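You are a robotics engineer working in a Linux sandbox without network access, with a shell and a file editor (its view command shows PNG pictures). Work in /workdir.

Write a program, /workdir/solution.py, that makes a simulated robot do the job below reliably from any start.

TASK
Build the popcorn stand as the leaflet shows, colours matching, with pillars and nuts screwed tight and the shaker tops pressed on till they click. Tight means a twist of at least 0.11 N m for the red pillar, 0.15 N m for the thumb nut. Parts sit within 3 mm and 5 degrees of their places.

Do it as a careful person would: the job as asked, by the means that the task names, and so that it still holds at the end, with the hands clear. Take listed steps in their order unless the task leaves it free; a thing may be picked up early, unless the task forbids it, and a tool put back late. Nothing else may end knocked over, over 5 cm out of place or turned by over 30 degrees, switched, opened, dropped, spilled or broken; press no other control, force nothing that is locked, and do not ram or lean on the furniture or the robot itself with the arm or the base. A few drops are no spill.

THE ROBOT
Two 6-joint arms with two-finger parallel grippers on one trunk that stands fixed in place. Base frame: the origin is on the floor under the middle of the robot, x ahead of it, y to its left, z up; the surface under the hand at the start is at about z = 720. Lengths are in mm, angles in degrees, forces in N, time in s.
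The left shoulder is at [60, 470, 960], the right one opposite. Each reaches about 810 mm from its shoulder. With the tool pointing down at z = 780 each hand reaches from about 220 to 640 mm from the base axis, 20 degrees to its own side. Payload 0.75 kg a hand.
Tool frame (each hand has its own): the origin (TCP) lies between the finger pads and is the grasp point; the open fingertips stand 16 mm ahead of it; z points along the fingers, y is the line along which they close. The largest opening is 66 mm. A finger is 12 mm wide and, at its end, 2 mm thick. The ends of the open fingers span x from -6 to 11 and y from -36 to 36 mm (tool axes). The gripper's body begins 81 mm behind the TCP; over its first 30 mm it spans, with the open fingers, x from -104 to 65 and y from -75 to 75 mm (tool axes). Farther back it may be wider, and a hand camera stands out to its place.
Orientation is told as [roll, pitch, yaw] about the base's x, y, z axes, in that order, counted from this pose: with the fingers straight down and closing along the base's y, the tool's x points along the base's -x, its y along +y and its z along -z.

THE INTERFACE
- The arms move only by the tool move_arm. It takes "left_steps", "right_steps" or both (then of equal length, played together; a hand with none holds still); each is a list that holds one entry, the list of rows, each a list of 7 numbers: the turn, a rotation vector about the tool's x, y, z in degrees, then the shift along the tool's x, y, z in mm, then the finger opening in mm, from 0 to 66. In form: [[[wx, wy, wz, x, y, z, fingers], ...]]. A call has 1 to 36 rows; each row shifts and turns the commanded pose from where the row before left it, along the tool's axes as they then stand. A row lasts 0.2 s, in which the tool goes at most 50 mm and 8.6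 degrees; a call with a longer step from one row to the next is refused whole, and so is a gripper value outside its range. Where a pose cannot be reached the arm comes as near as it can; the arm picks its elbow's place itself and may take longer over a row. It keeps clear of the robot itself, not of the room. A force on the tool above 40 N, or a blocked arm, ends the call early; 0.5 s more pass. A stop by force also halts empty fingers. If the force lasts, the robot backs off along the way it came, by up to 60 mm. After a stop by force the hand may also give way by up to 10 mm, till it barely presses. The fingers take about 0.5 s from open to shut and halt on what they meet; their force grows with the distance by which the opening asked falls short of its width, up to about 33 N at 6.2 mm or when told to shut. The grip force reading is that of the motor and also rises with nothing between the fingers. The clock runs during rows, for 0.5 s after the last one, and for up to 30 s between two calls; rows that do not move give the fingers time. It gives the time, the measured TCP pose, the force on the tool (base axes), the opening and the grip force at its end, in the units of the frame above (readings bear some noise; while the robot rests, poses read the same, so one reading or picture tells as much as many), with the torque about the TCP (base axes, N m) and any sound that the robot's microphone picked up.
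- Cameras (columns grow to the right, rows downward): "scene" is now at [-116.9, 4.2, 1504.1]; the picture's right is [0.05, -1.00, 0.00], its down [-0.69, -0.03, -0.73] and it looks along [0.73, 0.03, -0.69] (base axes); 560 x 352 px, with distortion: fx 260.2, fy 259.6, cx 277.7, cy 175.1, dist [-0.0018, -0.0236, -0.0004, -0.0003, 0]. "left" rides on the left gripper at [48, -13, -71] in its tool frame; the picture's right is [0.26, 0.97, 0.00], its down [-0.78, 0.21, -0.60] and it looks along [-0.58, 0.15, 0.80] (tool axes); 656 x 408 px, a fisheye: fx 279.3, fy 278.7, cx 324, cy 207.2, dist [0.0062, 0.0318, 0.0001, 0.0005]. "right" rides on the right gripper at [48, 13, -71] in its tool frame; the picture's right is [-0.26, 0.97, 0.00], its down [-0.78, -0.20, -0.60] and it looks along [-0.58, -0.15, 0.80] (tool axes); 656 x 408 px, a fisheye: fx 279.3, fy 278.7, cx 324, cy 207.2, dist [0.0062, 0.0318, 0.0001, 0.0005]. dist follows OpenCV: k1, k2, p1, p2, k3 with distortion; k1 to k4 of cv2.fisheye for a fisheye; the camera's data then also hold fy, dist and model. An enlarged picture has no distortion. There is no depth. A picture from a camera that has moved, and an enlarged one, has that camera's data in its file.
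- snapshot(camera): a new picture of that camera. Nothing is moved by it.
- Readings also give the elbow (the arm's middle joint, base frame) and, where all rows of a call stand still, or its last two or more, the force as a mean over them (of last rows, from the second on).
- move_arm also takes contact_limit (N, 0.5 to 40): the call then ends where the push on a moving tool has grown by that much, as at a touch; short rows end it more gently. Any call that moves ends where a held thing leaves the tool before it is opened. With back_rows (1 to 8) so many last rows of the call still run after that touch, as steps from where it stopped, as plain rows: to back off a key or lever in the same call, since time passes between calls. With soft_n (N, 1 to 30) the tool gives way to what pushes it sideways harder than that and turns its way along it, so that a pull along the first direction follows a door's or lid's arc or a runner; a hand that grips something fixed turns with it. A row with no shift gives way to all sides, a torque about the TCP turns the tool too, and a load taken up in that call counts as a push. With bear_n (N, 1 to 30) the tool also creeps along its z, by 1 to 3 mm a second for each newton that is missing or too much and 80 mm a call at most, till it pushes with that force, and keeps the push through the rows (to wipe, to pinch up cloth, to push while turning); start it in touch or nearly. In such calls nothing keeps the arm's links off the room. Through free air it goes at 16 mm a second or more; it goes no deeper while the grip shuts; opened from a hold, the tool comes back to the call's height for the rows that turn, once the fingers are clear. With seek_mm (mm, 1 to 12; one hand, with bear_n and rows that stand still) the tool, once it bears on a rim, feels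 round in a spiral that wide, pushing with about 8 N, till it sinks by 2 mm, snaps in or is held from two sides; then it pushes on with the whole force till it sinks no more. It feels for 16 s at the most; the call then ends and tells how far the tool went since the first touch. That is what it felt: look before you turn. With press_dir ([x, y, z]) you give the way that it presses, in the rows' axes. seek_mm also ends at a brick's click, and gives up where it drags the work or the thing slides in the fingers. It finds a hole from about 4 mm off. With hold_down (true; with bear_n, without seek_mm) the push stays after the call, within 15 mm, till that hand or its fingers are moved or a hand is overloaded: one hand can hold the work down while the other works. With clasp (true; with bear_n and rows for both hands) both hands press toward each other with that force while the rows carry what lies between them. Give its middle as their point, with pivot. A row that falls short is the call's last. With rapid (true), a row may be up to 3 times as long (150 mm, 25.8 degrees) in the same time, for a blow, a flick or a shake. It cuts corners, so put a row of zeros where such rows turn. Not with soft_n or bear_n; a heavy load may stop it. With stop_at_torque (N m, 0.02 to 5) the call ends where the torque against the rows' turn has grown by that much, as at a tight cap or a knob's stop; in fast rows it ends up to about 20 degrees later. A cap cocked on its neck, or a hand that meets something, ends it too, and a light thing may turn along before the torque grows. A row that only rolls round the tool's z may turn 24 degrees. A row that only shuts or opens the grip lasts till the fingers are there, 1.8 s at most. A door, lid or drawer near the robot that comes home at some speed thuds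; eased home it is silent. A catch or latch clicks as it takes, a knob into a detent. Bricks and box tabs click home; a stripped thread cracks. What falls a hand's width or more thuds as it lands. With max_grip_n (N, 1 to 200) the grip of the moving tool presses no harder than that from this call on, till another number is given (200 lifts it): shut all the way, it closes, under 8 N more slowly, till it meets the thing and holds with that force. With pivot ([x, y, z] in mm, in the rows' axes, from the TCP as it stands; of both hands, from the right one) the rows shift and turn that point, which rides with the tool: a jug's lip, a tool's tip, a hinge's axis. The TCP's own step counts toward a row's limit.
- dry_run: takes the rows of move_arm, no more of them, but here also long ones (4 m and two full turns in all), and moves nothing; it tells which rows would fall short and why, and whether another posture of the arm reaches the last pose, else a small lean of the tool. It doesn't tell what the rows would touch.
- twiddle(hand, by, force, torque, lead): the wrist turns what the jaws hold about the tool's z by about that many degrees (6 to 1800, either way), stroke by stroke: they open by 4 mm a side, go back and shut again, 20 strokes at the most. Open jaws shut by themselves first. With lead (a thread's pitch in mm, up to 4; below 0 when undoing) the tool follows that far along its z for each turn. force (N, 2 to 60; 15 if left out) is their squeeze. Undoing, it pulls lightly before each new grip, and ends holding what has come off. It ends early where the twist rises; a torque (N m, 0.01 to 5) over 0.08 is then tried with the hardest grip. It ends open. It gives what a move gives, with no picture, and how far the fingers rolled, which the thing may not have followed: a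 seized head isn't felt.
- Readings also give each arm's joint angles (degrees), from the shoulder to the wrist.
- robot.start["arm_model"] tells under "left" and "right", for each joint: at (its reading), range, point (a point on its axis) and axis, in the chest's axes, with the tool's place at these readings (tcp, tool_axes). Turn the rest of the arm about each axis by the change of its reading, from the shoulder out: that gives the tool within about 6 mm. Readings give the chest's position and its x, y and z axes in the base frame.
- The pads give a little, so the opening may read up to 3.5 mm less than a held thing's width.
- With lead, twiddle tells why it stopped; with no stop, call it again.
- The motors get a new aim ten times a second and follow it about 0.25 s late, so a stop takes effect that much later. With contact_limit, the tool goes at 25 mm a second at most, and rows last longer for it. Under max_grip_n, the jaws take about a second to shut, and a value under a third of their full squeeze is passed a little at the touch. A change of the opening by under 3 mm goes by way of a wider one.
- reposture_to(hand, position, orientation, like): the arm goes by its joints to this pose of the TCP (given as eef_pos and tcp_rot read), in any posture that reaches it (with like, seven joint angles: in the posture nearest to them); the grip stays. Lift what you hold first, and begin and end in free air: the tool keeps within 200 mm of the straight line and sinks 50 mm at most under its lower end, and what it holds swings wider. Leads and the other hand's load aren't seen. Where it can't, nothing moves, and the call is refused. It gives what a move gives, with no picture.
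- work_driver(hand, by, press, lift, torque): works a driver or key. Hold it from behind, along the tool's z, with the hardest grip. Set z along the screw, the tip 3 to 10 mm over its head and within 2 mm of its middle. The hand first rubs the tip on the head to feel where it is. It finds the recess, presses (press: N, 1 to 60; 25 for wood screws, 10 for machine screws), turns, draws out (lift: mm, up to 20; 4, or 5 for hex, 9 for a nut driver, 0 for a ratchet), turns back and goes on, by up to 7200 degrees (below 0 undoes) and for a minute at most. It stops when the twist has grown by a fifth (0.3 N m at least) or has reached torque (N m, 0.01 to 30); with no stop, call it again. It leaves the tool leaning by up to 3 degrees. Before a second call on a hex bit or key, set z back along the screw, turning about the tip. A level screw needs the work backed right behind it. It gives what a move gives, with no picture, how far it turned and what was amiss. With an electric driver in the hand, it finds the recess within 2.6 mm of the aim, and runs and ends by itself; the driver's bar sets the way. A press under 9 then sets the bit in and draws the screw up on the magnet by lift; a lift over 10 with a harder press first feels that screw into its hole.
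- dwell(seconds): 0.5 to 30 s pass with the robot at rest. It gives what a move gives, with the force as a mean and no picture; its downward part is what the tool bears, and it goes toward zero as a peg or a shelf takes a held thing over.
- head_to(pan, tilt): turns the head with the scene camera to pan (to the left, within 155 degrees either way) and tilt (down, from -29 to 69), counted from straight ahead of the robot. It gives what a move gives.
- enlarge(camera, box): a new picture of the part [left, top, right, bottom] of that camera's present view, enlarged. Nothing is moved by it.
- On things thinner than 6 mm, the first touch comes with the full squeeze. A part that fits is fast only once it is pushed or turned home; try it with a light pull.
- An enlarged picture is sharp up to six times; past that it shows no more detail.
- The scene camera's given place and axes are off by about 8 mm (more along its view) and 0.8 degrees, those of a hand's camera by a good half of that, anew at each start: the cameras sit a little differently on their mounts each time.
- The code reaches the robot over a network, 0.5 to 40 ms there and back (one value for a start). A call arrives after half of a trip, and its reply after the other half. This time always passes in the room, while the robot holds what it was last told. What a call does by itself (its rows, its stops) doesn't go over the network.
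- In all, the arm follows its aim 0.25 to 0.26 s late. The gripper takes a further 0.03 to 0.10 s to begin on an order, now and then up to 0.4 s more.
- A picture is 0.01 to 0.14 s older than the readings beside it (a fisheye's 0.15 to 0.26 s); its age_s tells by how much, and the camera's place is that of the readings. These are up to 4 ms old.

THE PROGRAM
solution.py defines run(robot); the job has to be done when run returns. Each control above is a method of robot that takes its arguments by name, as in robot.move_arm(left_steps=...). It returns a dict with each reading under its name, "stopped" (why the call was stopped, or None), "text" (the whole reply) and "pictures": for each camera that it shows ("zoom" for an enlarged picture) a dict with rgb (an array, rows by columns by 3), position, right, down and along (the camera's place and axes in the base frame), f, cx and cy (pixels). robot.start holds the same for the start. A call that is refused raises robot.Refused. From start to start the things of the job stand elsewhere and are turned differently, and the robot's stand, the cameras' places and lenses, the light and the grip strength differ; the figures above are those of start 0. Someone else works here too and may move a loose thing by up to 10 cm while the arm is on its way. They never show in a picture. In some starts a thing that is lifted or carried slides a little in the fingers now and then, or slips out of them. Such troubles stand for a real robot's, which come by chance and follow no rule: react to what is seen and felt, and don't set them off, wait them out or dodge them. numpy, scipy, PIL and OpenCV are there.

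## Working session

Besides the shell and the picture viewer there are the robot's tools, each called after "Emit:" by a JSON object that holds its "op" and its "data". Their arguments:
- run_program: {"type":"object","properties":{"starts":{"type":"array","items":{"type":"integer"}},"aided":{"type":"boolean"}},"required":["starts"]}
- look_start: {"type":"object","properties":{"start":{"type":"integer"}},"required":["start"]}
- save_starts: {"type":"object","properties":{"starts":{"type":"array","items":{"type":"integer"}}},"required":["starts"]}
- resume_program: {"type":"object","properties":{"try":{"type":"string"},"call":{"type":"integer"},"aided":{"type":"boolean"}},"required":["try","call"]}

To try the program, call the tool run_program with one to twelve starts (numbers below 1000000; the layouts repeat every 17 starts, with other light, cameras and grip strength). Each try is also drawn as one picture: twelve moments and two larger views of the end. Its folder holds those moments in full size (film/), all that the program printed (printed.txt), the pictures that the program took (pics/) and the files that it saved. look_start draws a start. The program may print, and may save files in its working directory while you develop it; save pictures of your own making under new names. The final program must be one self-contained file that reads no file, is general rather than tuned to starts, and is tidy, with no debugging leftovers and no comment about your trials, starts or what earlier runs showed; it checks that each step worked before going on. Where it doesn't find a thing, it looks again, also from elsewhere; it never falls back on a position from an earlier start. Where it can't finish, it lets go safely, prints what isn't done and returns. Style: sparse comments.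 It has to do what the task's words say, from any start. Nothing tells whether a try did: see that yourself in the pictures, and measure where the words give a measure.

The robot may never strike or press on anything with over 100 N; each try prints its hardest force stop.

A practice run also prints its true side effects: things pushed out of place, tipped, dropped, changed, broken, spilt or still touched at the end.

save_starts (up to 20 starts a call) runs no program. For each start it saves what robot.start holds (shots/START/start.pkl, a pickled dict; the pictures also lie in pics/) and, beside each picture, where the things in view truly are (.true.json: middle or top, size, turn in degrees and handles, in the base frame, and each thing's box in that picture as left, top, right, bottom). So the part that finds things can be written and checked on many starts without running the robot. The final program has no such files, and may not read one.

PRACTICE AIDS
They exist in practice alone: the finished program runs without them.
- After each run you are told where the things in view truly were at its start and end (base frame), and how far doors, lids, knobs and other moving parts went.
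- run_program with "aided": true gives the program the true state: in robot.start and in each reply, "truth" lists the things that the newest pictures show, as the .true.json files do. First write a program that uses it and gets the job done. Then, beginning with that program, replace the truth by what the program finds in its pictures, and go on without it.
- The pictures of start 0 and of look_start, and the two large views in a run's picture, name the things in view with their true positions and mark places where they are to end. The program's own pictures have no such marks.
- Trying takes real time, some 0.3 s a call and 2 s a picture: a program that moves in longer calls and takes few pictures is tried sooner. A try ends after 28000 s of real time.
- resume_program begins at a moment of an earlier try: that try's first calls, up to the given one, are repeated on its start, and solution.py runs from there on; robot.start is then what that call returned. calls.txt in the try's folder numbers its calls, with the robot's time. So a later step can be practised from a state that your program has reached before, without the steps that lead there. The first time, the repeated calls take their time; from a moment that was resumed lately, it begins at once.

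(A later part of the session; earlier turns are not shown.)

```bash
cd /workdir && cat src/e_handle.py
```

```text
# ---------------------------------------------------------------- handling

SEEN = 0.42


class Handler(Planner):
    """Looks at things, takes them and puts them down."""

    def __init__(self, robot):
        super().__init__([Arm(robot, 'left'), Arm(robot, 'right')])
        self.robot = robot
        self.scene_error = np.zeros(6)
        self.sure, self.takers = set(), {}

    def go(self, arm, q, margin=28.0):
        self.park(self.arms[arm is self.left])
        self.travel(arm, q, margin)

    def travel(self, arm, q, margin=28.0):
        if arm.adrift or (abs(arm.lag()) - FRICTION).max() > 1:
            arm.anchor()
        self.move(arm, self.route(arm, q, margin))

    def move(self, arm, path):
        last = path[-2] if len(path) > 1 else arm.q
        if not arm.follow(np.vstack([path[:-1], 0.3 * last + 0.7 * path[-1], path[-1]])):
            raise Setback(arm.stopped)

    @staticmethod
    def rest_place(arm):
        return vec(250, 430 * arm.sign, 1080)

    def parked(self, arm):
        return norm(arm.p - self.rest_place(arm)) < 40

    def park(self, arm):
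        if not self.parked(arm):
            self.travel(arm, arm.inverse(self.rest_place(arm), DOWN))

    def look(self, arm):
        """A picture of the hand camera, taken when the arm has come to rest."""
        for _ in range(4):
            before = arm.raw
            arm.send([arm.aim])
            if abs(arm.raw - before).max() < 0.15:
                break
        view = hand_view(arm, self.robot.snapshot(camera=arm.side)['pictures'][arm.side])
        log_view(view, arm)
        return view

    def look_at(self, arm, target, count, distance, slant=0):
        """Yields pictures of a place from above, each from another side."""
        q, eyes = self.viewpoints(arm, target, distance, distance + 90, 0.4, 25)
        ways = unit(eyes - target)
        arm.opening = arm.opening if arm.held else OPEN
        cost = abs(between(ways, Z) - slant) / 20 + norm(eyes - target) / 60
        for _ in range(count):
            i = (cost + abs(q - arm.q).max(1) / 90).argmin()
            self.go(arm, q[i])
            yield self.look(arm)
            cost += np.maximum(30 - between(ways, ways[i]), 0) / 5

    def survey(self):
        """A view of the whole table from the scene camera."""
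        for arm in self.arms:
            self.park(arm)
        self.robot.head_to(pan=0, tilt=45)
        self.robot.dwell(seconds=0.5)

        def camera(picture):
            return Camera(picture, picture['position'] + self.scene_error[:3],
                          rot(self.scene_error[3:]) @ camera_axes(picture))

        def starts(values, size, limit):
            low, high = max(values.min(), 0), min(values.max(), limit)
            return np.linspace(low, high - size, int((high - low) / (0.92 * size)) + 1)

        whole = camera(self.robot.snapshot(camera='scene')['pictures']['scene'])
        u, v = whole.project(grid(*np.linspace(*AREA, 20).T, [TABLE, TABLE + 90])).T
        high = int(0.55 * np.ptp(v))
        wide, zooms = int(1.6 * high), []
        for top in starts(v, high, whole.size[1]):
            for left in starts(u[abs(v - top - high / 2) < high / 2], wide, whole.size[0]):
                box = [int(left), int(top), int(left) + wide, int(top) + high]
                zooms.append(camera(self.robot.enlarge(camera='scene', box=box)['pictures']['zoom']))
        top = overhead(zooms)
        log_view(top, None)
        return top

    def nearest_arm(self, place):
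        return self.left if place[1] > 0 else self.right

    def lose(self, thing):
        self.parts[thing.name] = thing
        self.things.pop(thing.name, None)
        self.sure.discard(thing.name)

    def assembly(self, thing):
        """A thing as one shape with all that is mounted on it, and the things round it."""
        riders = sorted(self.mounted) if thing.shape is BASE else []
        known = self.others(thing.name, *riders)
        if not riders:
            return thing, known
        parts = [thing.within(thing.p, thing.R), *map(self.on_base, riders)]
        return Thing(thing.name, Stack(parts), thing.p, thing.R), known

    def spot(self, views, name, centre=None, reach=0):
        """Searches pictures for a part and notes it; tells whether it was there."""
        thing = self.last_seen(name)
        whole, known = self.assembly(thing)
        flat = isinstance(thing.shape, Plate)
        # Plates are sought widely, because their holes repeat.
        area = AREA if centre is None else centre[:2] + np.c_[[-1, 1]] * max(reach, 120 * flat)
        found, score = thing, 0
        if flat or name in self.things:
            found, score = self.refit(views, thing, leeway(thing, known, 4), 150)
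            score *= max(may_be(found, view) * min(2 * shown(found, view, known), 1) for view in views)
        if score < (0.64 if flat else 0.75):
            other = (find_flat if flat else find_round)(views, whole, known, area)
            found, score = max((found, score), other, key=lambda f: f[1])
        found = thing.at(found.p, found.R)
        log_spot(self, views, thing, known, area, found, score)
        there = score > (0.55 if thing.shape is BASE or thing.shape is NUT and reach else SEEN)
        if there:
            self.note(rested(found, max(floor_under(found.cloud, known).min(), found.cloud[:, 2].min())))
        return there

    def loose(self, *but):
        return [thing for thing in self.others(*self.begun, *but) if isinstance(thing.shape, Round)]

    def missing(self, view, things):
        """Loses those of the things that a picture should show and does not; tells if there were any."""
        count = len(self.things)
        for thing in things:
            if shown(thing, view, self.others(thing.name) + self.loads()) > 0.7:
                if not self.spot([view], thing.name, thing.middle, 24):
                    self.lose(thing)
        return len(self.things) < count

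    def catch_up(self):
        """Looks over the whole table for the loose parts, which someone may have moved."""
        top = self.survey()
        self.missing(top, self.loose())
        for part in round_parts():
            if part.name not in {*self.things, *self.begun, *(load.name for load in self.loads())}:
                self.spot([top], part.name)
        return top

    def disturbed(self, view, thing):
        """Tells whether a neighbour of a thing has been moved, and if so finds it."""
        near = [other for other in self.loose(thing.name) if norm(other.middle - thing.middle) < 190]
        if moved := self.missing(view, near):
            self.catch_up()
        return moved and any(old.name not in self.things
                             or norm(self.things[old.name].middle - old.middle) > 10 for old in near)

    def expect_calm(self, arm, view, thing):
        q = arm.q
        if self.disturbed(view, thing):
            raise Setback(f'something near the {thing.name} has been moved')
        if self.parked(arm):
            self.go(arm, q)

    def loads(self):
        return [arm.held.moved(arm.p, arm.R) for arm in self.arms if arm.held]

    def inspect(self, name, reach=24, count=1):
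        """Takes a close look at a part where it was last, and at its neighbours."""
        thing = self.last_seen(name)
        arm = self.nearest_arm(thing.middle)
        views = list(self.look_at(arm, thing.middle, count, 170 + reach + thing.shape.size / 2,
                                  28 if thing.shape in (TUB, SHAKER) else 0))
        if not self.spot(views, name, thing.middle, reach):
            self.lose(thing)
            return False
        self.sure.add(name)
        self.disturbed(views[0], thing)
        return True

    def locate(self, name):
        """Makes sure where a part is, looking ever farther afield."""
        if name in self.sure or name in self.things and self.inspect(name):
            return self.things[name]
        if self.parts[name].p.any() and self.inspect(name, 130, 2) and self.inspect(name):
            return self.things[name]
        if self.spot([self.catch_up()], name) and self.inspect(name):
            return self.things[name]
        places = grid((720, 540, 340), (420, 250, 50, -150, -330, -490), [TABLE])
        side = 1 if self.parts[name].shape in (PILLAR, NUT, SIGN, RACK) else -1
        for place in sorted(places, key=lambda place: side * place[1] < 0):
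            with suppress(Setback):
                views = list(self.look_at(self.nearest_arm(place), place, 1, 290))
                if self.spot(views, name, place, 150) and self.inspect(name, count=2):
                    return self.things[name]
        raise Setback(f'the {name} is nowhere to be seen')

    def refit(self, views, thing, spread, tries=120, **options):
        """Fits a thing anew where it is thought to be."""
        whole, known = self.assembly(thing) if tries else (thing, self.others(thing.name))
        known = [other for other in known + self.loads() if other.name not in (thing.name, *FLOORS)]
        found, score = fit(whole, views, spread, known, tries=tries, **options)
        log_fit(self, views, thing, spread, known, dict(options, tries=tries), thing.at(found.p, found.R), score)
        return thing.at(found.p, found.R), score

    def check_hold(self, arm, view, doubt=0.5):
        """Measures how the part lies in the fingers, allowing for a slide."""
        thing = arm.grasp.held.moved(arm.p, arm.R)
        rock = 3 if thing.shape in (RACK, TUB) else 0.4
        options = dict(frame=arm.R, pivot=arm.p + 8 * arm.R[:, 2])
        found, score = self.refit([view], thing, doubt * vec(1.2, 0.7, 1.2, rock, 2, rock), **options)
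        slid = False
        if score < 0.8:
            other, better = self.refit([view], thing, (3, 0.7, 5, rock, 15, rock), 600, **options)
            if slid := better - score > 0.08 + norm(other.cloud - thing.cloud).max() / 100:
                found, score = other, better
        if score < 0.35:
            raise Setback(f'the {thing.name} is not in the hand as it should be')
        arm.held = found.within(arm.p, arm.R)
        if slid or doubt == 1:
            arm.grasp = arm.grasp._replace(held=arm.held)

    def grip(self, way):
        """Goes to a thing, looks at it on the way in, and shuts the fingers on it."""
        _, arm, grasp, thing = way
        p, R = tool_pose(grasp.held, thing.p, thing.R)
        arm.opening, views = OPEN, []
        self.go(arm, arm.inverse(p - 65 * R[:, 2], R, 12))
        for back, shift in ((30, 4), (0, 2)):
            views.append(self.look(arm))
            spread = leeway(thing, [] if thing.name in self.begun else self.others(), shift)
            found, _ = self.refit(views, thing, spread)
            if likeness(found, views[-1:], self.others(thing.name, *FLOORS)) < 0.3:
                self.lose(thing)
                raise Setback(f'the {thing.name} is no longer where it was')
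            level = spread[3] <= 1 and thing.shape is not SIGN and found.tilt < 5
            thing = found.at(found.p, swing(found.R[:, 2], Z) @ found.R) if level else found
            p, R = tool_pose(grasp.held, thing.p, thing.R)
            if back:
                self.expect_calm(arm, views[0], thing)
                arm.slide(p - back * R[:, 2], R, 15)
                arm.settle(p - back * R[:, 2], R, 2, height=4, turn=2)
                if norm(p - back * R[:, 2] - arm.p) > 7:
                    raise Setback(f'the hand does not get to the {thing.name}')
        self.note(thing)
        self.sure.discard(thing.name)
        if isinstance(thing.shape, Round):
            p = p + Z * max(2.2 - self.headroom(arm, p[None], R[None], grasp)[0], 0)
        arm.fingers(grasp.opening, max_grip_n=grasp.force)
        if not arm.slide(p + Z, R, 8):
            raise Setback(arm.stopped)
        arm.settle(p, R, 0.8, height=1.0, turn=1.5)
        if norm(arm.p - p) > 5:
            raise Setback(f'the fingers did not get round the {thing.name}')
        arm.fingers(0)
        if not -5 < arm.width - grasp.width < 3.5:
            arm.fingers(grasp.opening)
            raise Setback(f'the fingers did not shut on the {thing.name}')
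        held = thing.within(arm.p, arm.R)
        arm.held = grasp.held.at(grasp.held.p + (held.middle - grasp.held.middle) * [1, 0, 1])
        arm.grasp = grasp._replace(held=arm.held, width=arm.width)
        arm.slipped = False
        self.lose(thing)

    def take(self, way):
        self.grip(way)
        self.lift(way.arm)
        self.check_hold(way.arm, self.look(way.arm), 1)

    def lift(self, arm):
        rise = np.outer([2, 5, 9, 14, 20, 28, 38, 50], Z)
        self.move(arm, arm.inverse(arm.p + rise, np.tile(arm.R, (len(rise), 1, 1)), 12))

    def still_holds(self, arm):
        return not arm.slipped and abs(arm.width - arm.grasp.width) < 8

    def release(self, arm, opening=None):
        """Opens the hand, notes where the part is, and backs away."""
        thing = arm.held.moved(arm.p, arm.R)
        arm.let_go(opening or arm.grasp.opening)
        arm.held = None
        self.note(thing)
        self.withdraw(arm)
        return thing

    def withdraw(self, arm):
        back = np.outer([4, 10, 20, 35, 55], -arm.R[:, 2])
        self.move(arm, arm.inverse(arm.p + back, np.tile(arm.R, (len(back), 1, 1)), 12))

    def put(self, arm, thing):
        """Sets the held thing down in the given pose, after a look at the place."""
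        p, R = tool_pose(arm.held, thing.p, thing.R)
        self.go(arm, arm.rise(arm.inverse(p, R, 12), p[2] + 95)[-1])
        view = self.look(arm)
        with suppress(Setback):
            self.check_hold(arm, view)
        self.expect_calm(arm, view, thing)
        p, R = tool_pose(arm.held, thing.p, thing.R)
        self.go(arm, arm.inverse(p + 20 * Z, R, 12))
        arm.slide(p + 4 * Z, R, 6)
        arm.lower(p - 2 * Z, R, push=4.5)
        self.release(arm)

    def set_aside(self, arm, taker):
        """Puts the held thing down at a free place, standing if possible, or back where it was."""
        held = arm.held
        turns = [] if held.shape is RACK else [*rests(held.shape), (arm.R @ held.R, range(0, 360, 30))]
        holds = [arm.grasp._replace(held=held.at(held.p, ry(lean) @ held.R)) for lean in (0, -3, 3)]
        for turn, user, hold in product(turns, (taker, arm), holds):
            if way := self.way_to_put(arm, hold, user, *turn):
                return self.put(arm, held.moved(*tool_pose(hold.held, way.thing.p, way.thing.R)))
        return self.put(arm, self.parts[held.name])

    def shift(self, name, taker, waiting=()):
        """Moves a part to a handier place, or else first whatever is in its way."""
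        thing = self.locate(name)
        way = None if thing.shape is RACK else self.way_to_shift(thing, taker)
        log('  shift', name, way and (way[0].arm.side, round(way[0].cost, 1), way[1].thing.middle.round(), round(way[1].thing.tilt)))
        if way:
            self.take(way[0])
            return self.set_aside(way[0].arm, taker)
        return self.make_room(thing, lambda skip: self.way_to_shift(thing, taker, skip), waiting)

    def make_room(self, thing, possible, waiting=()):
        """Moves away one of the neighbours without which something would be possible."""
        near = [other for other in self.others(thing.name, *waiting)
                if other.name in self.takers and other.name not in self.mounted
                and other.shape is not RACK and norm(other.middle - thing.middle) < 260]
        names = [other.name for other in sorted(near, key=lambda other: other.middle[0])]
        for skip in [*combinations(names, 1), *combinations(names, 2), names]:
            if skip and possible(skip):
                self.keep_out.append(self.things[skip[0]])
                try:
                    return self.shift(skip[0], self.takers[skip[0]], (thing.name, *waiting))
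                finally:
                    self.keep_out.pop()
        self.sure.discard(thing.name)
        raise Setback(f'the {thing.name} cannot be reached')

    def fetch(self, name, seat):
        """Brings a part into the hand that mounts it, held as is needed for that."""
        arm = self.takers[name]

        def ways(skip=()):
            return [way for way in self.ways_to_take([arm], thing, True, skip)
                    if self.way_to_mount(arm, way.grasp, seat)]

        for _ in range(6):
            thing = self.locate(name)
            found = ways()
            if found:
                return self.take(found[0])
            if isinstance(thing.shape, Round):
                self.shift(name, arm)
            else:
                self.make_room(thing, ways)
        raise Setback(f'the {name} cannot be taken')
```

```bash
cd /workdir && cat src/a_arm.py
```

```text
"""Builds the popcorn stand with two arms.

Lengths are in mm and angles in degrees, in the robot's base frame.
"""
from collections import Counter, namedtuple
from contextlib import suppress
from functools import cached_property, lru_cache
from itertools import combinations, product

import cv2
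import numpy as np
from scipy.spatial.transform import Rotation

X, Y, Z = np.eye(3)
DOWN = np.diag([-1.0, 1.0, -1.0])


class Setback(Exception):
    """A step did not work this time."""


# ---------------------------------------------------------------- geometry

def vec(*values):
    return np.array(values, float)


def norm(v):
    return np.linalg.norm(v, axis=-1)


def unit(v):
    return v / (norm(v)[..., None] + 1e-12)


def rot(v):
    return Rotation.from_rotvec(v, degrees=True).as_matrix()


def rotvec(R):
    return Rotation.from_matrix(R).as_rotvec(degrees=True)


def about(i, j, angle):
    a = np.radians(angle)
    R = np.zeros(np.shape(a) + (3, 3))
    R[..., 3 - i - j, 3 - i - j] = 1
    R[..., i, i] = R[..., j, j] = np.cos(a)
    R[..., j, i] = np.sin(a)
    R[..., i, j] = -R[..., j, i]
    return R


def rx(angle):
    return about(1, 2, angle)


def ry(angle):
    return about(2, 0, angle)


def rz(angle):
    return about(0, 1, angle)


def heading(v):
    return np.degrees(np.arctan2(v[..., 1], v[..., 0]))


def between(a, b):
    return np.degrees(np.arccos(np.clip((unit(a) * unit(b)).sum(-1), -1, 1)))


def wrap(angle):
    return (angle + 180) % 360 - 180


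def ramp(value, low, high):
    return np.clip((value - low) / (high - low), 0, 1)


def swing(a, b):
    """The shortest rotation that takes direction a to direction b."""
    return rot(unit(np.cross(a, b) + [1e-9, 0, 0]) * between(a, b)[..., None])


# -------------------------------------------------------------------- arms

ELBOW, FOREARM, HAND = vec(59.55, 0, 300), 300.0, 199.7
UPPER_ARM, ELBOW_BEND = norm(ELBOW), between(ELBOW, Z)
LOWEST = vec(-120, -60, 21, -150, 4, -172)
HIGHEST = vec(120, 69.8, 160, 150, 123, 172)
FRICTION = vec(0.15, 0.76, 0.4, 0.13, 0.14, 0.1)
CAMERA = vec(48.05, -12.73, -70.95)
OPEN = 66.0


def chain(q):
    """Elbow, wrist, tool point and tool axes as seen from the shoulder."""
    R = rz(q[..., 0]) @ ry(q[..., 1])
    elbow = R @ ELBOW
    R = R @ ry(q[..., 2])
    wrist = elbow + R[..., 2] * FOREARM
    R = R @ rz(q[..., 3]) @ ry(q[..., 4]) @ rz(q[..., 5])
    return elbow, wrist, wrist + R[..., 2] * HAND, R


class Arm:
    """One arm, steered in true joint angles with sag and friction fed forward."""

    def __init__(self, robot, side):
        self.robot, self.side = robot, side
        self.sign = 1 if side == 'left' else -1
        self.shoulder = vec(60, 470 * self.sign, 960)
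        self.raw = np.zeros(6)
        self.correct(np.zeros(18))
        self.bias = np.zeros(6)
        self.opening = OPEN
        self.heard = ''
        self.held = self.grasp = self.cast = None
        self.slipped, self.adrift = False, True
        self.read(robot.start)
        self.aim = self.raw - self.sag(self.raw)
        picture = robot.start['pictures'][side]
        self.mount = chain(self.raw)[3].T @ camera_axes(picture)

    def correct(self, errors):
        """Sets the joint offsets and the shift and turn of the camera and of the shoulder."""
        self.errors = errors
        self.origin, self.stance = self.shoulder + errors[12:15], rot(errors[15:])
        self.update()

    def forward(self, q):
        _, _, p, R = chain(q)
        return self.origin + p @ self.stance.T, self.stance @ R

    def inverse(self, p, R, least_bend=0.0):
        R = self.stance.T @ R
        w = (p - self.origin) @ self.stance - HAND * R[..., 2]
        c = (norm(w) ** 2 - UPPER_ARM ** 2 - FOREARM ** 2) / (2 * UPPER_ARM * FOREARM)
        bend = np.maximum(np.arccos(np.clip(c, -1, 1)), np.radians(least_bend))
        lift = np.arctan2(FOREARM * np.sin(bend), UPPER_ARM + FOREARM * np.cos(bend))
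        q1, q2 = heading(w), between(w, Z) - np.degrees(lift) - ELBOW_BEND
        q3 = np.degrees(bend) + ELBOW_BEND
        M = np.swapaxes(rz(q1) @ ry(q2 + q3), -1, -2) @ R
        q6 = heading(M[..., 2, :] * [-1, 1, 1])
        return np.stack([q1, q2, q3, heading(M[..., 2]), between(M[..., 2], Z), q6], -1)

    def reaches(self, q, margin=0.0):
        q, spare = q - self.errors[:6], margin * vec(1, 0.3, 1, 1, 1, 1)
        return ((q > LOWEST + spare) & (q < HIGHEST - spare)).all(-1) & (self.bulge(q) < 55 - 2 * margin)

    def bulge(self, q):
        """How far an upper arm that leans back stands out to the side."""
        turn, lean = np.sin(np.radians([q[..., 0], q[..., 1]]))
        return self.sign * ELBOW[2] * turn * np.minimum(lean, 0)

    def jacobian(self, q, tip=np.zeros(3)):
        p, R = self.forward(q + np.vstack([np.zeros(6), np.eye(6) * 0.01]))
        p = p + R @ tip
        return np.hstack([p[1:] - p[0], rotvec(R[1:] @ R[0].T)]).T / 0.01

    @staticmethod
    def sag(q):
        a, b, c = np.sin(np.radians([q[1] + ELBOW_BEND, q[1] + q[2], q[1] + q[2] + q[4]]))
        return vec(0, 0.82 * a + 0.6 * b + 0.21 * c, 0.4 * b + 0.09 * c, 0, 0.1 * b + 0.3 * c, 0)

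    def camera(self, raw, errors):
        _, _, p, R = chain(raw + errors[:6])
        eye = p + R @ (CAMERA * [1, self.sign, 1] + errors[6:9])
        stance = rot(errors[15:])
        return (self.shoulder + errors[12:15] + stance @ eye,
                stance @ R @ rot(errors[9:12]) @ self.mount)

    def read(self, reply):
        """Takes in a reply; the rounded joint readings are refined by the pose."""
        def get(name):
            return np.array(reply[f'{self.side}_{name}'], float)
        q = get('joint angles')[[0, 1, 3, 4, 5, 6]]
        q[[0, 3, 5]] *= -self.sign
        _, _, p, R = chain(q)
        told = Rotation.from_euler('xyz', get('tcp_rot'), degrees=True).as_matrix() @ DOWN
        weight = vec(0.4, 0.4, 0.4, 1, 1, 1)
        J = self.jacobian(q) * weight[:, None]
        miss = np.r_[get('eef_pos') - self.shoulder - p, rotvec(told @ R.T)] * weight
        self.raw = q + np.linalg.solve(J.T @ J + np.eye(6), J.T @ miss)
        self.force, self.torque = get('wrist_force'), get('wrist_torque')
        self.width = float(get('gripper_width'))
        self.stopped, self.clock = reply.get('stopped'), reply['t']
        self.heard += str(reply.get('heard') or '')
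        self.reply = reply  #dbg
        self.update()

    def update(self):
        self.q = self.raw + self.errors[:6]
        self.p, self.R = self.forward(self.q)

    def anchor(self):
        """Sets the commanded pose anew, so that it is known exactly."""
        aim = self.raw - self.sag(self.raw)
        _, _, p, R = chain(aim)
        like = np.insert(self.raw * [-self.sign, 1, 1, -self.sign, 1, -self.sign], 2, 0)
        turn = Rotation.from_matrix(R @ DOWN).as_euler('xyz', degrees=True)
        with suppress(self.robot.Refused):
            self.read(self.robot.reposture_to(hand=self.side, position=(p + self.shoulder).tolist(),
                                              orientation=turn.tolist(), like=like.tolist()))
            self.aim, self.bias, self.adrift = aim, np.zeros(6), False

    def send(self, aims, **options):
        """Plays commanded joint angles as rows; False if the robot stopped."""
        rows = []
        for aim in aims:
            (p0, R0), (p1, R1) = self.forward(self.aim), self.forward(aim)
            turn = rotvec(R0.T @ R1)
            rolling = norm(turn[:2]) < 1e-4 and (abs((p1 - p0) @ R0) < [1e-3, 1e-3, 0.25]).all()
            limit = 23.5 if rolling else 8.5
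            n = int(max(norm(turn) / limit, norm(p1 - p0) / 49)) + 1
            for i in range(n):
                shift = (R0 @ rot(turn * i / n)).T @ (p1 - p0) / n
                rows.append(np.r_[turn / n, shift, self.opening].round(4).tolist())
            self.aim = np.array(aim)
        for i in range(0, len(rows), 36):
            reply = self.robot.move_arm(**{self.side + '_steps': [rows[i:i + 36]]}, **options)
            self.read(reply)
            self.stopped = self.stopped or next((k for k in reply if 'out of reach' in k), None)
            log_move(self, len(rows))
            if self.stopped:
                self.slipped = 'left the tool' in self.stopped
                self.aim, self.adrift = self.raw.copy(), True
                return False
        return True

    def lag(self):
        """How far each joint's command runs ahead of the joint."""
        return self.aim + self.sag(self.raw) - self.bias - self.raw

    def follow(self, path, free=True, **options):
        """Moves through true joint angles; free moves also train the bias."""
        lead, last, aims = np.clip(self.lag(), -FRICTION, FRICTION), self.q, []
        start = self.q
        for q in path:
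            lead = np.clip(lead + (q - last) * 16, -FRICTION, FRICTION)
            aims.append(q - self.errors[:6] - self.sag(q) + self.bias + lead)
            last = q
        done = self.send(aims, **options)
        if done and free:
            driven = (abs(lead) >= FRICTION) & (abs(last - start) > 0.03)
            self.bias = np.clip(self.bias + 0.35 * driven * (last - self.q), -0.8, 0.8)
        return done

    def line(self, p, R, step=10.0, start=None):
        """Joint angles along a straight line of the tool."""
        q = self.q if start is None else start
        p0, R0 = self.forward(q)
        turn = rotvec(R @ R0.T)
        n = int(max(norm(p - p0) / step, norm(turn) / 7)) + 1
        t = np.arange(1, n + 1)[:, None] / n
        return self.inverse(p0 + (p - p0) * t, rot(turn * t) @ R0)

    def rise(self, q, height):
        """Joint angles that lead straight up to a height, as nearly as the arm can."""
        p, R = self.forward(q)
        if height < p[2] + 2:
            return q[None]
        path = self.inverse(np.linspace(p, vec(*p[:2], height), int((height - p[2]) / 30) + 2)[1:], R, 12)
        return np.vstack([q, np.clip(path, LOWEST + self.errors[:6], HIGHEST + self.errors[:6])])

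    def arc(self, a, b, bow=0.0):
        """Joint angles along a line of the joints, bowed sideways by the first joint."""
        def at(t):
            return a + np.outer(t, b - a) + np.outer(4 * t * (1 - t), [bow, 0, 0, 0, 0, 0])
        q = at(np.linspace(0, 1, 13))
        p, R = self.forward(q)
        turns = norm(rotvec(R[1:] @ np.swapaxes(R[:-1], 1, 2)))
        n = int(12 * max(norm(np.diff(p, axis=0)).max() / 42, turns.max() / 7.6,
                         abs(np.diff(q[:, :3], axis=0)).max() / 7)) + 1
        return at(np.arange(1, n + 1) / n)

    def slide(self, p, R=None, step=10.0, **options):
        path = self.line(p, self.R if R is None else R, step)
        if not self.reaches(path, -2.5).all():
            raise Setback('a place is out of reach')
        return self.follow(path, **options)

    def settle(self, p, R, within=0.6, tip=np.zeros(3), height=1.5, turn=1.0, tries=6):
        """Corrects in free air until the tool's point `tip` stands where it should."""
        weight = 1 / vec(within, within, height, 1, 1, turn)
        for _ in range(tries):
            miss = np.r_[p + R @ tip - self.p - self.R @ tip, rotvec(R @ self.R.T)] * weight
            if max(norm(miss[:2]), abs(miss[2]), norm(miss[3:5]), abs(miss[5])) < 1:
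                return
            J = self.jacobian(self.q, tip) * weight[:, None]
            options = []
            for used in range(8):
                joints = [j for j in range(6) if j > 2 or used >> j & 1]
                change = np.zeros(6)
                A = J[:, joints]
                change[joints] = np.linalg.solve(A.T @ A + 0.05 * np.eye(len(joints)), A.T @ miss)
                options.append((norm(J @ change - miss) ** 2 + 0.2 * len(joints), change))
            change = min(options, key=lambda option: option[0])[1]
            if not self.follow([self.q + 0.9 * change * (abs(change) > 0.04)]):
                return

    def lower(self, p, R, step=2.5, push=6.0):
        """Sinks to p in short steps until something bears; gives the height left."""
        z = self.p[2]
        while self.p[2] > p[2] + 1 and z > self.p[2] - push:
            z = min(z, self.p[2]) - min(step, max(self.p[2] - p[2], 1.5))
            q = self.inverse(vec(*p[:2], z), R)
            q[3:] = self.inverse(vec(*p[:2], max(z, self.p[2] - step)), R)[3:]
            if not self.follow([q], free=False):
                break
        return self.p[2] - p[2]

    def clicked(self):
        return 'snap' in self.heard or 'click' in self.heard

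    def press(self, push):
        """Bears down ever harder, without drifting aside, until something clicks."""
        p, R, aside = self.p, self.R, np.zeros(3)
        for depth in np.arange(4, push + 1, 2):
            aside = np.clip(aside + 0.8 * (p - self.p) * [1, 1, 0], -8, 8)
            q = self.inverse(vec(*p[:2], self.p[2] - depth) + aside, R)
            q[3:] = self.inverse(vec(*p[:2], self.p[2]), R)[3:]
            if self.clicked() or not self.follow([q], free=False):
                break

    def roll(self, angle, sink=0.0, step=23.0, **options):
        """Turns about the tool's axis."""
        n = int(abs(angle) / step) + 1
        p, R = self.forward(self.aim)
        t = np.arange(1, n + 1) / n
        return self.send(self.inverse(p + np.outer(t * sink, R[:, 2]), R @ rz(t * angle)), **options)

    def twist(self):
        """The torque against a tightening turn of the tool."""
        return -self.torque @ self.R[:, 2]

    def let_go(self, opening):
        """Stops pressing on whatever the tool touches, without turning back, and opens."""
        self.send([np.r_[(self.raw - self.sag(self.raw) + self.bias)[:5], self.aim[5]]])
        self.fingers(opening)
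        if self.adrift:
            self.anchor()

    def fingers(self, opening, **options):
        self.opening = float(np.clip(opening, 0, OPEN))
        self.send([self.aim] * 2, **options)


def camera_axes(picture):
    u, _, v = np.linalg.svd(np.c_[picture['right'], picture['down'], picture['along']])
    return u @ v
```

```bash
cd /workdir && cat src/c_vision.py
```

```text
# ------------------------------------------------------------------ vision

def sample(image, uv):
    flat = np.float32(uv).reshape(-1, 2)
    padded = np.resize(flat, (len(flat) // 512 + 1, 512, 2))
    values = cv2.remap(image, padded, None, cv2.INTER_LINEAR).reshape(-1, *image.shape[2:])
    return values[:len(flat)].reshape(*uv.shape[:-1], *image.shape[2:])


def blur(image, sigma):
    return cv2.GaussianBlur(image, (0, 0), sigma)


class Camera:
    """A picture and the place that it was taken from."""

    def __init__(self, picture, eye, R):
        self.eye, self.R, self.rgb = eye, R, picture['rgb']
        self.size = vec(*self.rgb.shape[1::-1])
        self.focus = vec(picture['f'], picture.get('fy', picture['f']))
        self.centre = vec(picture['cx'], picture['cy'])
        self.fisheye = picture['dist'] if picture.get('model') == 'fisheye' else None

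    def project(self, P, eye=None, R=None):
        d = (P - (self.eye if eye is None else eye)) @ (self.R if R is None else R)
        if self.fisheye is None:
            return d[..., :2] / np.maximum(d[..., 2:], 1) * self.focus + self.centre
        r = np.hypot(d[..., :1], d[..., 1:2]) + 1e-9
        a = np.arctan2(r, d[..., 2:])
        bent = a * np.polyval([*self.fisheye[::-1], 1], np.minimum(a * a, 2))
        return d[..., :2] * (bent / r) * self.focus + self.centre


class View(Camera):
    """A picture made ready for fits; channels are log brightness and two colour ratios."""

    def __init__(self, picture, eye, R, hidden=None):
        super().__init__(picture, eye, R)
        mix = np.array([[1 / 3, 1 / 3, 1 / 3], [2.5, -2.5, 0], [0, -1.5, 1.5]])
        self.image = cv2.transform(np.log(blur(np.float32(self.rgb), 0.7) + 8), mix)
        self.mask = np.ones_like(self.image[..., 0]) if hidden is None else np.float32(~hidden)
        if self.fisheye is not None:
            v, u = np.indices(self.mask.shape, sparse=True)
            self.mask *= np.hypot(u - self.centre[0], v - self.centre[1]) < 1.13 * self.focus[0]
        self.mask[[0, -1]] = self.mask[:, [0, -1]] = 0
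        self.mask = cv2.erode(self.mask, np.ones((5, 5)))
        flow = 0
        for channel in cv2.split(blur(self.image, 0.8)):
            gx, gy = (cv2.Sobel(channel, -1, *d) / 8 for d in ((1, 0), (0, 1)))
            flow += cv2.merge([gx * gx - gy * gy, 2 * gx * gy])
        self.faint = 0.008 + 1.5 * np.sqrt(np.median(norm(flow)[self.mask > 0]))
        self.flow = np.float32(flow / (norm(flow)[..., None] + self.faint ** 2))

    def normals(self, points, ways):
        uv = self.project(points)
        along = unit(self.project(points + 0.1 * ways) - uv)
        return uv, along[..., ::-1] * [1, -1]

    def cover(self, points):
        """Leaves the convex hull of these points out of all fits."""
        hull = cv2.convexHull(np.int32(self.project(points)))
        cv2.fillConvexPoly(self.mask, hull, 0)
        cv2.polylines(self.mask, [hull], True, 0, 9)

    @lru_cache(maxsize=6)
    def field(self, sigma):
        return blur(self.flow * self.mask[..., None], sigma)

    def scale(self, P):
        """Roughly the pixels per mm at P."""
        return self.focus[0] / (norm(P - self.eye) if self.fisheye is not None
                                else (P - self.eye) @ self.R[:, 2])

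    def agreement(self, sigma, points, ways, moved):
        """How well edges run along an outline, for each moved copy of its points."""
        n = self.normals(points, ways)[1]
        doubled = np.float32(np.c_[n[:, 0] ** 2 - n[:, 1] ** 2, 2 * n[:, 0] * n[:, 1]])
        return sample(self.field(sigma), self.project(moved)).reshape(len(moved), -1) @ doubled.ravel()

    def match(self, points, ways, reach):
        """Finds an edge across each outline point: points, pixels, normals, weights."""
        shown = sample(self.mask, self.project(points)) > 0.99
        points = points[shown]
        uv, n = self.normals(points, ways[shown])
        steps = np.arange(-reach - 1, reach + 1.01, 0.5)
        across = uv[:, None] + n[:, None] * steps[:, None]
        along = n[:, None, ::-1] * [1.5, -1.5]
        strip = sum(sample(self.image, across + k * along) for k in (-1, 0, 1)) / 3
        G = norm(strip[:, 2:] - strip[:, :-2])
        a, b, c, steps = G[:, :-2], G[:, 1:-1], G[:, 2:], steps[2:-2]
        doubled = np.c_[n[:, 0] ** 2 - n[:, 1] ** 2, 2 * n[:, 0] * n[:, 1]]
        aligned = (unit(sample(self.flow, across[:, 2:-2])) * doubled[:, None]).sum(2)
        strength = b * b / (b * b + self.faint ** 2) * ramp(aligned, 0.2, 0.8)
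        strength *= (b >= a) & (b > c) & (sample(self.mask, across[:, 2:-2]) > 0.99)
        liked = strength * b ** 0.3 * np.exp(-0.5 * (steps / reach) ** 2)
        best = np.arange(len(points)), liked.argmax(1)
        bend = np.minimum(a[best] - 2 * b[best] + c[best], -1e-9)
        offset = steps[best[1]] + 0.25 * np.clip((a[best] - c[best]) / bend, -1, 1)
        return points, uv + n * offset[:, None], n, strength[best]

    @cached_property
    def cast(self):
        """The camera's colour cast, judged by the table top."""
        return np.median(self.image[self.mask > 0], 0) - [0, 0.2, -0.27]

    @cached_property
    def colours(self):
        """How much each pixel looks red, yellow, blue or like varnished wood."""
        red, blue = ((self.image[..., i] - float(self.cast[i])) / k for i, k in ((1, 2.5), (2, 1.5)))
        maps = {'red': ramp(red, 0.25, 0.5) * ramp(red + 1.5 * blue, 0, 0.2),
                'yellow': ramp(-blue - 0.5 * red, 0.4, 0.6) * ramp(-blue - 2 * red, -0.05, 0.15),
                'blue': ramp(blue - red, 0.14, 0.34) * ramp(blue, 0.04, 0.14),
                'wood': ramp(red, 0.14, 0.28) * ramp(-blue - red, -0.2, -0.05)}
        maps['wood'] *= 1 - maps['yellow']
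        return {name: np.multiply(image, self.mask, out=image) for name, image in maps.items()}


def overhead(cameras):
    """Blends pictures taken from one place into a view straight down, a pixel a mm."""
    (x0, y0), (x1, y1) = AREA[0] - [50, 100], AREA[1] + [130, 50]
    eye, height, strips = cameras[0].eye, TABLE + 15, []
    for xs in np.array_split(np.arange(x1, x0, -1), 20):
        P = grid(xs, np.arange(y1, y0, -1), [height]).reshape(len(xs), -1, 3)
        rgb, total = 0, 1e-9
        for camera in cameras:
            uv = camera.project(P)
            weight = np.maximum(np.minimum(uv, camera.size - 1 - uv), 0).prod(2, keepdims=True)
            rgb, total = rgb + sample(camera.rgb, uv) * weight, total + weight
        strips.append(np.uint8(rgb / total + 0.5))
    picture = {'rgb': np.vstack(strips), 'f': eye[2] - height, 'cx': y1 - eye[1], 'cy': x1 - eye[0]}
    return View(picture, eye, np.c_[-Y, -X, -Z], hidden=~picture['rgb'].any(2))


def adjust(misses, weights, x, spread, scale):
    """Robust least squares for parameters that are 0 within `spread` beforehand."""
    for _ in range(2):
        r = misses(x)
        J = np.array([misses(x + step) - r for step in 1e-3 * np.eye(len(x))]).T / 1e-3
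        change = np.zeros(len(x))
        for _ in range(5):
            w = weights / (1 + ((r + J @ change) / scale) ** 2)
            change = -np.linalg.solve(J.T @ (w[:, None] * J) + np.diag(spread ** -2.0),
                                      J.T @ (w * r) + x / spread ** 2)
        x = x + change
    return x


def off_edge(view, found, P=None, eye=None, R=None):
    points, pixels, normals, _ = found
    return ((view.project(points if P is None else P, eye, R) - pixels) * normals).sum(1)


def likeness(thing, views, others=()):
    """The share of a thing's visible outline that lies on edges in the pictures."""
    good = count = 0
    for view in views:
        found = view.match(*thing.outline(view.eye, others), 2)
        slack = max(1.0, 0.5 * view.scale(thing.middle))
        good += (found[3] * ramp(-abs(off_edge(view, found)) / slack, -1.5, -0.75)).sum()
        count += len(found[0])
    return good / max(count, 25)


def fit(thing, views, spread, others=(), frame=np.eye(3), pivot=None, tries=400):
    """Fits a thing's outline to pictures.

    `spread` tells how far it may shift along and turn about the axes of `frame`.
    Gives the fitted thing and its likeness.
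    """
    spread = np.maximum(vec(*spread), 1e-3)
    pivot = thing.middle if pivot is None else pivot

    def turned(x):
        return rot(x[..., 3:] @ frame.T)

    def moved(P, x):
        shift = pivot + x[..., :3] @ frame.T
        return (P - pivot) @ np.swapaxes(turned(x), -1, -2) + shift[..., None, :]

    def posed(x):
        return thing.at(moved(thing.p[None], x)[0], turned(x) @ thing.R)

    x = np.zeros(6)
    outlines = [thing.outline(view.eye, others) for view in views]
    if tries:
        outlines = [(P[::len(P) // 100 + 1], T[::len(P) // 100 + 1]) for P, T in outlines]
        random, scatter = np.random.default_rng(0), np.diag(spread ** 2)
        for sigma, rounds in ((3, (4, 2, 1)), (1.5, (1, 1, 1, 1))):
            for more in rounds:
                xs = x + random.standard_normal((more * tries, 6)) @ np.linalg.cholesky(scatter).T
                score = sum(view.agreement(sigma, P, T, moved(P, xs))
                            for view, (P, T) in zip(views, outlines))
                best = xs[np.argsort(0.05 * norm(xs / spread) ** 2 - score)[:20]]
                x, scatter = best[0], (best - best[0]).T @ (best - best[0]) / 20
    for reach in (4, 3, 2, 1.5):
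        now = posed(x)
        found = [view.match(*now.outline(view.eye, others), reach) for view in views]
        before = [thing.place(now.local(f[0])) for f in found]

        def misses(x):
            return np.concatenate([off_edge(view, f, moved(P, x))
                                   for view, f, P in zip(views, found, before)])
        x = adjust(misses, np.concatenate([f[3] for f in found]), x, spread, reach / 4)
    return posed(x), likeness(posed(x), views, others)


def clearest(views, thing, count, others=()):
    """The pictures that show a thing largest and most nearly whole."""
    def worth(view):
        return sample(view.mask, view.project(thing.cloud)).mean() ** 2 * view.scale(thing.middle)
    views = [view for view in sorted(views, key=worth)[::-1][:count + 2] if worth(view) > 0.2]
    if others:
        views.sort(key=lambda view: -worth(view) * shown(thing, view, others))
    return views[:count]


def shown(thing, view, others):
    points = thing.outline(view.eye, others)[0]
    return sample(view.mask, view.project(points)).sum() / len(thing.outline(view.eye)[0])


def scan(views, poses, places, sigma, keep, tints=None):
    """The likeliest few of all the poses, each with its middle tried over all places."""
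    hits, tiles = [], np.floor(places[:, :2] / (35 * sigma)) @ [1000, 1]
    for tile in np.unique(tiles):
        here = places[tiles == tile]
        shifts = (here - here.mean(0))[:, None]
        moved = [pose.at(pose.p + here.mean(0) - pose.middle * [1, 1, 0]) for pose in poses]
        used = clearest(views, moved[0], 3)
        for pose in moved:
            score = np.zeros(len(here))
            for view in used:
                P, T = pose.outline(view.eye)
                P, T = P[::len(P) // 100 + 1], T[::len(P) // 100 + 1]
                score += view.agreement(sigma, P, T, P + shifts) / len(P) / len(used)
                if tints:
                    score += 0.3 * painted(pose, view, tints[view], shifts) / len(used)
            hits.append((score.max(), pose.at(pose.p + shifts[score.argmax(), 0])))
    best = []
    for _, pose in sorted(hits, key=lambda hit: -hit[0]):
        if len(best) < keep and all(norm(pose.cloud - b.cloud).max() > 10 * sigma for b in best):
            best.append(pose)
    return best


def painted(thing, view, tint, shifts=0, unseen=0):
    """How much of a round thing's coloured surface shows that colour; `unseen` if none is in view."""
    pixels = view.project(thing.place(thing.shape.paint) + shifts)
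    facing = thing.shape.facing(thing.local(view.eye))
    share = sample(tint, pixels) @ facing / (0.3 if thing.shape is TUB else 0.5)
    return np.minimum((share + unseen) / (sample(view.mask, pixels) @ facing + 1), 1)


def may_be(thing, view):
    """How well a picture agrees with a round thing's colour, or shows a plate's face."""
    if isinstance(thing.shape, Plate):
        return ramp(abs(unit(thing.local(view.eye))[2]), 0.05, 0.25)
    own = min(2 * painted(thing, view, view.colours[thing.colour], unseen=1), 1)
    if thing.shape not in (TUB, SHAKER):
        return own
    return max(own, 0.75 - sum(painted(thing, view, view.colours[colour])
                               for colour in POCKETS if colour != thing.colour))


def borrowed(thing, view, known):
    """The share of a nut's outline that runs along edges of plates, which look much like it."""
    if thing.shape is not NUT:
        return 0
    edges = [other.place(raised(other.shape.points, z)) for other in known
             if isinstance(other.shape, Plate) for z in (other.shape.bottom, other.shape.top)]
    pixels = view.project(thing.outline(view.eye)[0])
    apart = norm(pixels[:, None] - view.project(np.vstack(edges))).min(1)
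    return (apart < 3 * view.scale(thing.middle)).mean()


def rested(thing, floor):
    return thing.at(thing.p + Z * (floor - thing.cloud[:, 2].min()))


def levelled(plate):
    return plate.at(vec(*plate.p[:2], TABLE), rz(heading(plate.R[:, 0])))


def lying(shape, yaw):
    """The turn of a round thing on its side, with its top toward `yaw`."""
    (r0, z0), (r1, z1) = shape.profile[:2]
    return rz(yaw) @ ry(heading(vec(r1 - r0, z1 - z0)))


def find_plate(view, thing, yaws, low, high):
    places = grid(*map(np.arange, low, high, (5, 5)), [0])
    poses = [thing.at(thing.p, rz(yaw) @ thing.R) for yaw in yaws]
    fits = [fit(pose, [view], (4, 4, 0.5, 0, 0, 2), tries=100)[0]
            for pose in scan([view], poses, places, 3, 6)]
    fits = [fit(pose, [view], (4, 4, 4, 0.5, 0.5, 1), tries=0) for pose in fits]
    return max(fits, key=lambda f: f[1])


def find_flat(views, thing, known, area):
    """Looks for a flat part that is turned about as it was, or else lies any way round."""
    places = grid(*map(np.arange, *area, (4, 4)), [0])
    best = thing, 0
    kept = [thing.at(thing.p, rz(yaw) @ thing.R) for yaw in range(-40, 41, 4)]
    fallen = [rested(thing.at(thing.p, rz(yaw)), TABLE + 4) for yaw in range(0, 360, 5)]
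    for poses in (kept, fallen):
        for pose in scan(views[:1], poses, places, 3, 4) if best[1] < 0.5 else ():
            found = fit(pose, views, (4, 4, 4, 1, 1, 2), known, tries=100)
            if found[1] > best[1] and shown(found[0], views[0], known) > 0.5:
                best = found
    return best


def find_round(views, thing, known, area=AREA):
    """Looks for a round part, standing or lying, that is none of the known things."""
    places = grid(*map(np.arange, *area, (2, 2)), [0])
    places[:, 2] = floor_under(places, known)
    tints, lit = {}, False
    for view in views:
        tint = tints[view] = view.colours[thing.colour].copy()
        for other in known:
            if other.colour == thing.colour and (other.middle - view.eye) @ view.R[:, 2] > 0:
                cv2.fillConvexPoly(tint, cv2.convexHull(np.int32(view.project(other.cloud))), 0)
        middles = view.project(places + Z * min(thing.shape.top / 2, 30))
        lit |= sample(blur(tint, 10), middles) > 0.04
    places = places[lit]
    for other in known:
        places = places[other.distance(places + 12 * Z) > 2]
    best = thing, 0
    for turns, odds in (([np.eye(3)], 1), (lying(thing.shape, np.arange(0, 360, 12)), 0.8)):
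        poses = [rested(thing.at(thing.p, R), 0) for R in turns]
        for pose in scan(views, poses, places, 1.5, 4, tints):
            for floor in floors_near(pose, known):
                sight = pose.middle - views[0].eye
                guess = pose.at(pose.p + sight * (rested(pose, floor).p - pose.p)[2] / sight[2])
                found, score = fit(guess, views, leeway(pose, known, 3), known, tries=80)
                colour = max(painted(found, view, tints[view]) for view in views)
                share = max(shown(found, view, known) for view in views)
                sunk = (floor_under(found.cloud, known) - found.cloud[:, 2] > 4).mean()
                score -= max(min(borrowed(found, view, known) for view in views) - 0.2, 0)
                score *= odds * min(1.5 * colour, 1) * min(2 * share, 1) * (1 - sunk)
                free = all(min(other.distance(found.middle), norm(other.middle - found.middle) - 9) > 3
                           for other in known)
                if score > best[1] and free:
                    best = found, score
        if best[1] > 0.7:
            break
    return best


def floors_near(thing, known):
    ring = raised(circle(0, 0, thing.shape.radius + 3, 12), 0)
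    return np.unique(floor_under(thing.middle + ring, known))


def leeway(thing, known, shift):
    """How far a part at rest may be from where it is thought to be."""
    if isinstance(thing.shape, Plate):
        return shift, shift, 1.5, 1, 3 if thing.tilt > 45 else 1, 2
    lean = 1 if len(floors_near(thing, known)) == 1 else 14 if thing.shape.top < 30 else 4
    return shift, shift, 1.5, lean, lean, 5 if thing.tilt > 10 else 0


def floor_under(P, known):
    """The height of the table, or of the board, base or rack, under these points."""
    floor = np.full(P.shape[:-1], TABLE)
    for other in known:
        if (shape := other.shape) in (BOARD, BASE, RACK):
            level = other.p[2] if shape is RACK else TABLE
            x, y, _ = np.moveaxis(other.local(P * [1, 1, 0] + level * Z), -1, 0)
            for figure, height in ((shape.whole, shape.floor), (shape.holed, shape.top)):
                if height:
                    floor = np.maximum(floor, (figure.distance(x, y) < 0) * (level + height))
    return floor


def hand_view(arm, picture):
    view = View(picture, *arm.camera(arm.raw, arm.errors))
    if arm.cast is not None:
        view.cast = arm.cast
    for side in (-1, 1):
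        for z in range(16, -64, -10):
            view.cover(finger(vec(z + 1, z - 10), arm.width, side) @ arm.R.T + arm.p)
    return view


ARM_ERRORS = vec(1.5, 1.5, 1.5, 3, 3, 3, 4, 4, 5, 0.4, 0.4, 0.3, 5, 5, 5, 0.8, 0.8, 0.01)


def calibrate(arms, shots, top, base):
    """Fits the errors of both arms and of the scene camera to their pictures of the base.

    Gives the base, the scene camera's error and the likeness in each hand picture.
    """
    spread = np.r_[ARM_ERRORS, ARM_ERRORS, 8, 8, 8, 0.8, 0.8, 0.8, 30, 30, 0.1, 0.01, 0.01, 3]
    views, told = [view for _, _, view in shots] + [top], (top.eye, top.R)
    level = levelled(base)

    def cameras(x):
        hands = [arm.camera(raw, x[18 * arms.index(arm):][:18]) for arm, raw, _ in shots]
        return hands + [(told[0] + x[36:39], rot(x[39:42]) @ told[1])]

    def placed(x):
        return level.at(level.p + x[42:45], rot(x[45:]) @ level.R)

    x = np.zeros(48)
    for doubt, scales in ((3.5, (40, 15, 6, 2, 1)), (1, (4, 2, 1)), (0, (0.5,)), (0, (0.4,))):
        seen = [fit(base, [view], doubt * vec(4, 4, 4, 1, 1, 1), pivot=view.eye, tries=200)
                if doubt else (base, likeness(base, [view])) for view in views[:-1]] + [(base, 1)]
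        found = [view.match(*pose.outline(view.eye), 2) for view, (pose, _) in zip(views, seen)]
        points = [pose.local(f[0]) for f, (pose, _) in zip(found, seen)]
        weights = np.concatenate([f[3] * score ** 4 for f, (_, score) in zip(found, seen)])

        def misses(x):
            now = placed(x)
            return np.concatenate([off_edge(view, f, now.place(P), *camera)
                                   for view, f, P, camera in zip(views, found, points, cameras(x))])
        for scale in scales:
            x = adjust(misses, weights / max(scale, 1) ** 2, x, spread, scale)
        for view, camera in zip(views, cameras(x)):
            view.eye, view.R = camera
        base = placed(x)
        log('   calib', vec(*[s for _, s in seen]))
    for arm, errors in zip(arms, x[:36].reshape(2, 18)):
        arm.correct(errors)
        arm.cast = np.median([view.cast for owner, _, view in shots if owner is arm], 0)
        log('   errors', errors)
    log('   scene', x[36:42])
    return base, x[36:42], vec(*[likeness(base, [view]) for view in views[:-1]])


def round_parts():
    parts = [Thing(f'{colour} {name}', shape, colour=colour) for name, shape in
             (('tub', TUB), ('shaker', SHAKER), ('top', TOP)) for colour in POCKETS]
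    return parts + [Thing(f'{side} {name}', shape, colour=colour) for name, shape, colour in
                    (('pillar', PILLAR, 'red'), ('nut', NUT, 'wood')) for side in STUDS]


def find_fixtures(view):
    """Finds the rack and the sign, the two boards and the leaflet."""
    def find(name, shape, height, lean, low, high):
        thing, score = find_plate(view, Thing(name, shape, Z * (TABLE + height), rx(lean)),
                                  range(-102, -77, 4), low, high)
        log('   found', name, thing.p.round(), round(heading(thing.R[:, 0]), 1), round(score, 2))
        return thing
    rack = find('rack', RACK, 25, 0, (420, 60), (700, 440))
    left = fit(Thing('left board', BOARD, vec(*rack.p[:2], TABLE), rz(heading(rack.R[:, 0]))),
               [view], (3, 3, 0, 0, 0, 1), [rack], tries=50)[0]
    sign = find('sign', SIGN, 9, 90, left.p[:2] + [70, -50], left.p[:2] + [150, 50])
    right = find('right board', BOARD, 0, 0, (450, -520), (660, -180))
    middle = (left.p[1] + right.p[1]) / 2
    leaflet = find('leaflet', LEAFLET, 0, 64, (720, middle - 20), (850, middle + 20))
    sign.colour, rack.colour = 'red', 'wood'
    holder = Thing('holder', Block(-30, -10, 0, 30, 10, 16), sign.p, rz(heading(sign.R[:, 0])))
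    ribs = Thing('ribs', Block(-36, -50, 9, 36, 50, 20), left.p, left.R)
    prop = Thing('prop', Block(-210, 30, 0, 210, 200, 60), leaflet.p, rz(heading(leaflet.R[:, 0])))
    wall = Thing('wall', Block(-500, -100, 0, 1500, 0, 2000), Y * (middle - TABLE_WIDTH / 2 + 10))
    return [rack, sign, left, right, leaflet, holder, ribs, prop, wall,
            Thing('table', Block(100, -1000, 0, 1000, 1000, TABLE)),
            Thing('trunk', Block(-300, -600, 0, 175, 600, 830))]
```

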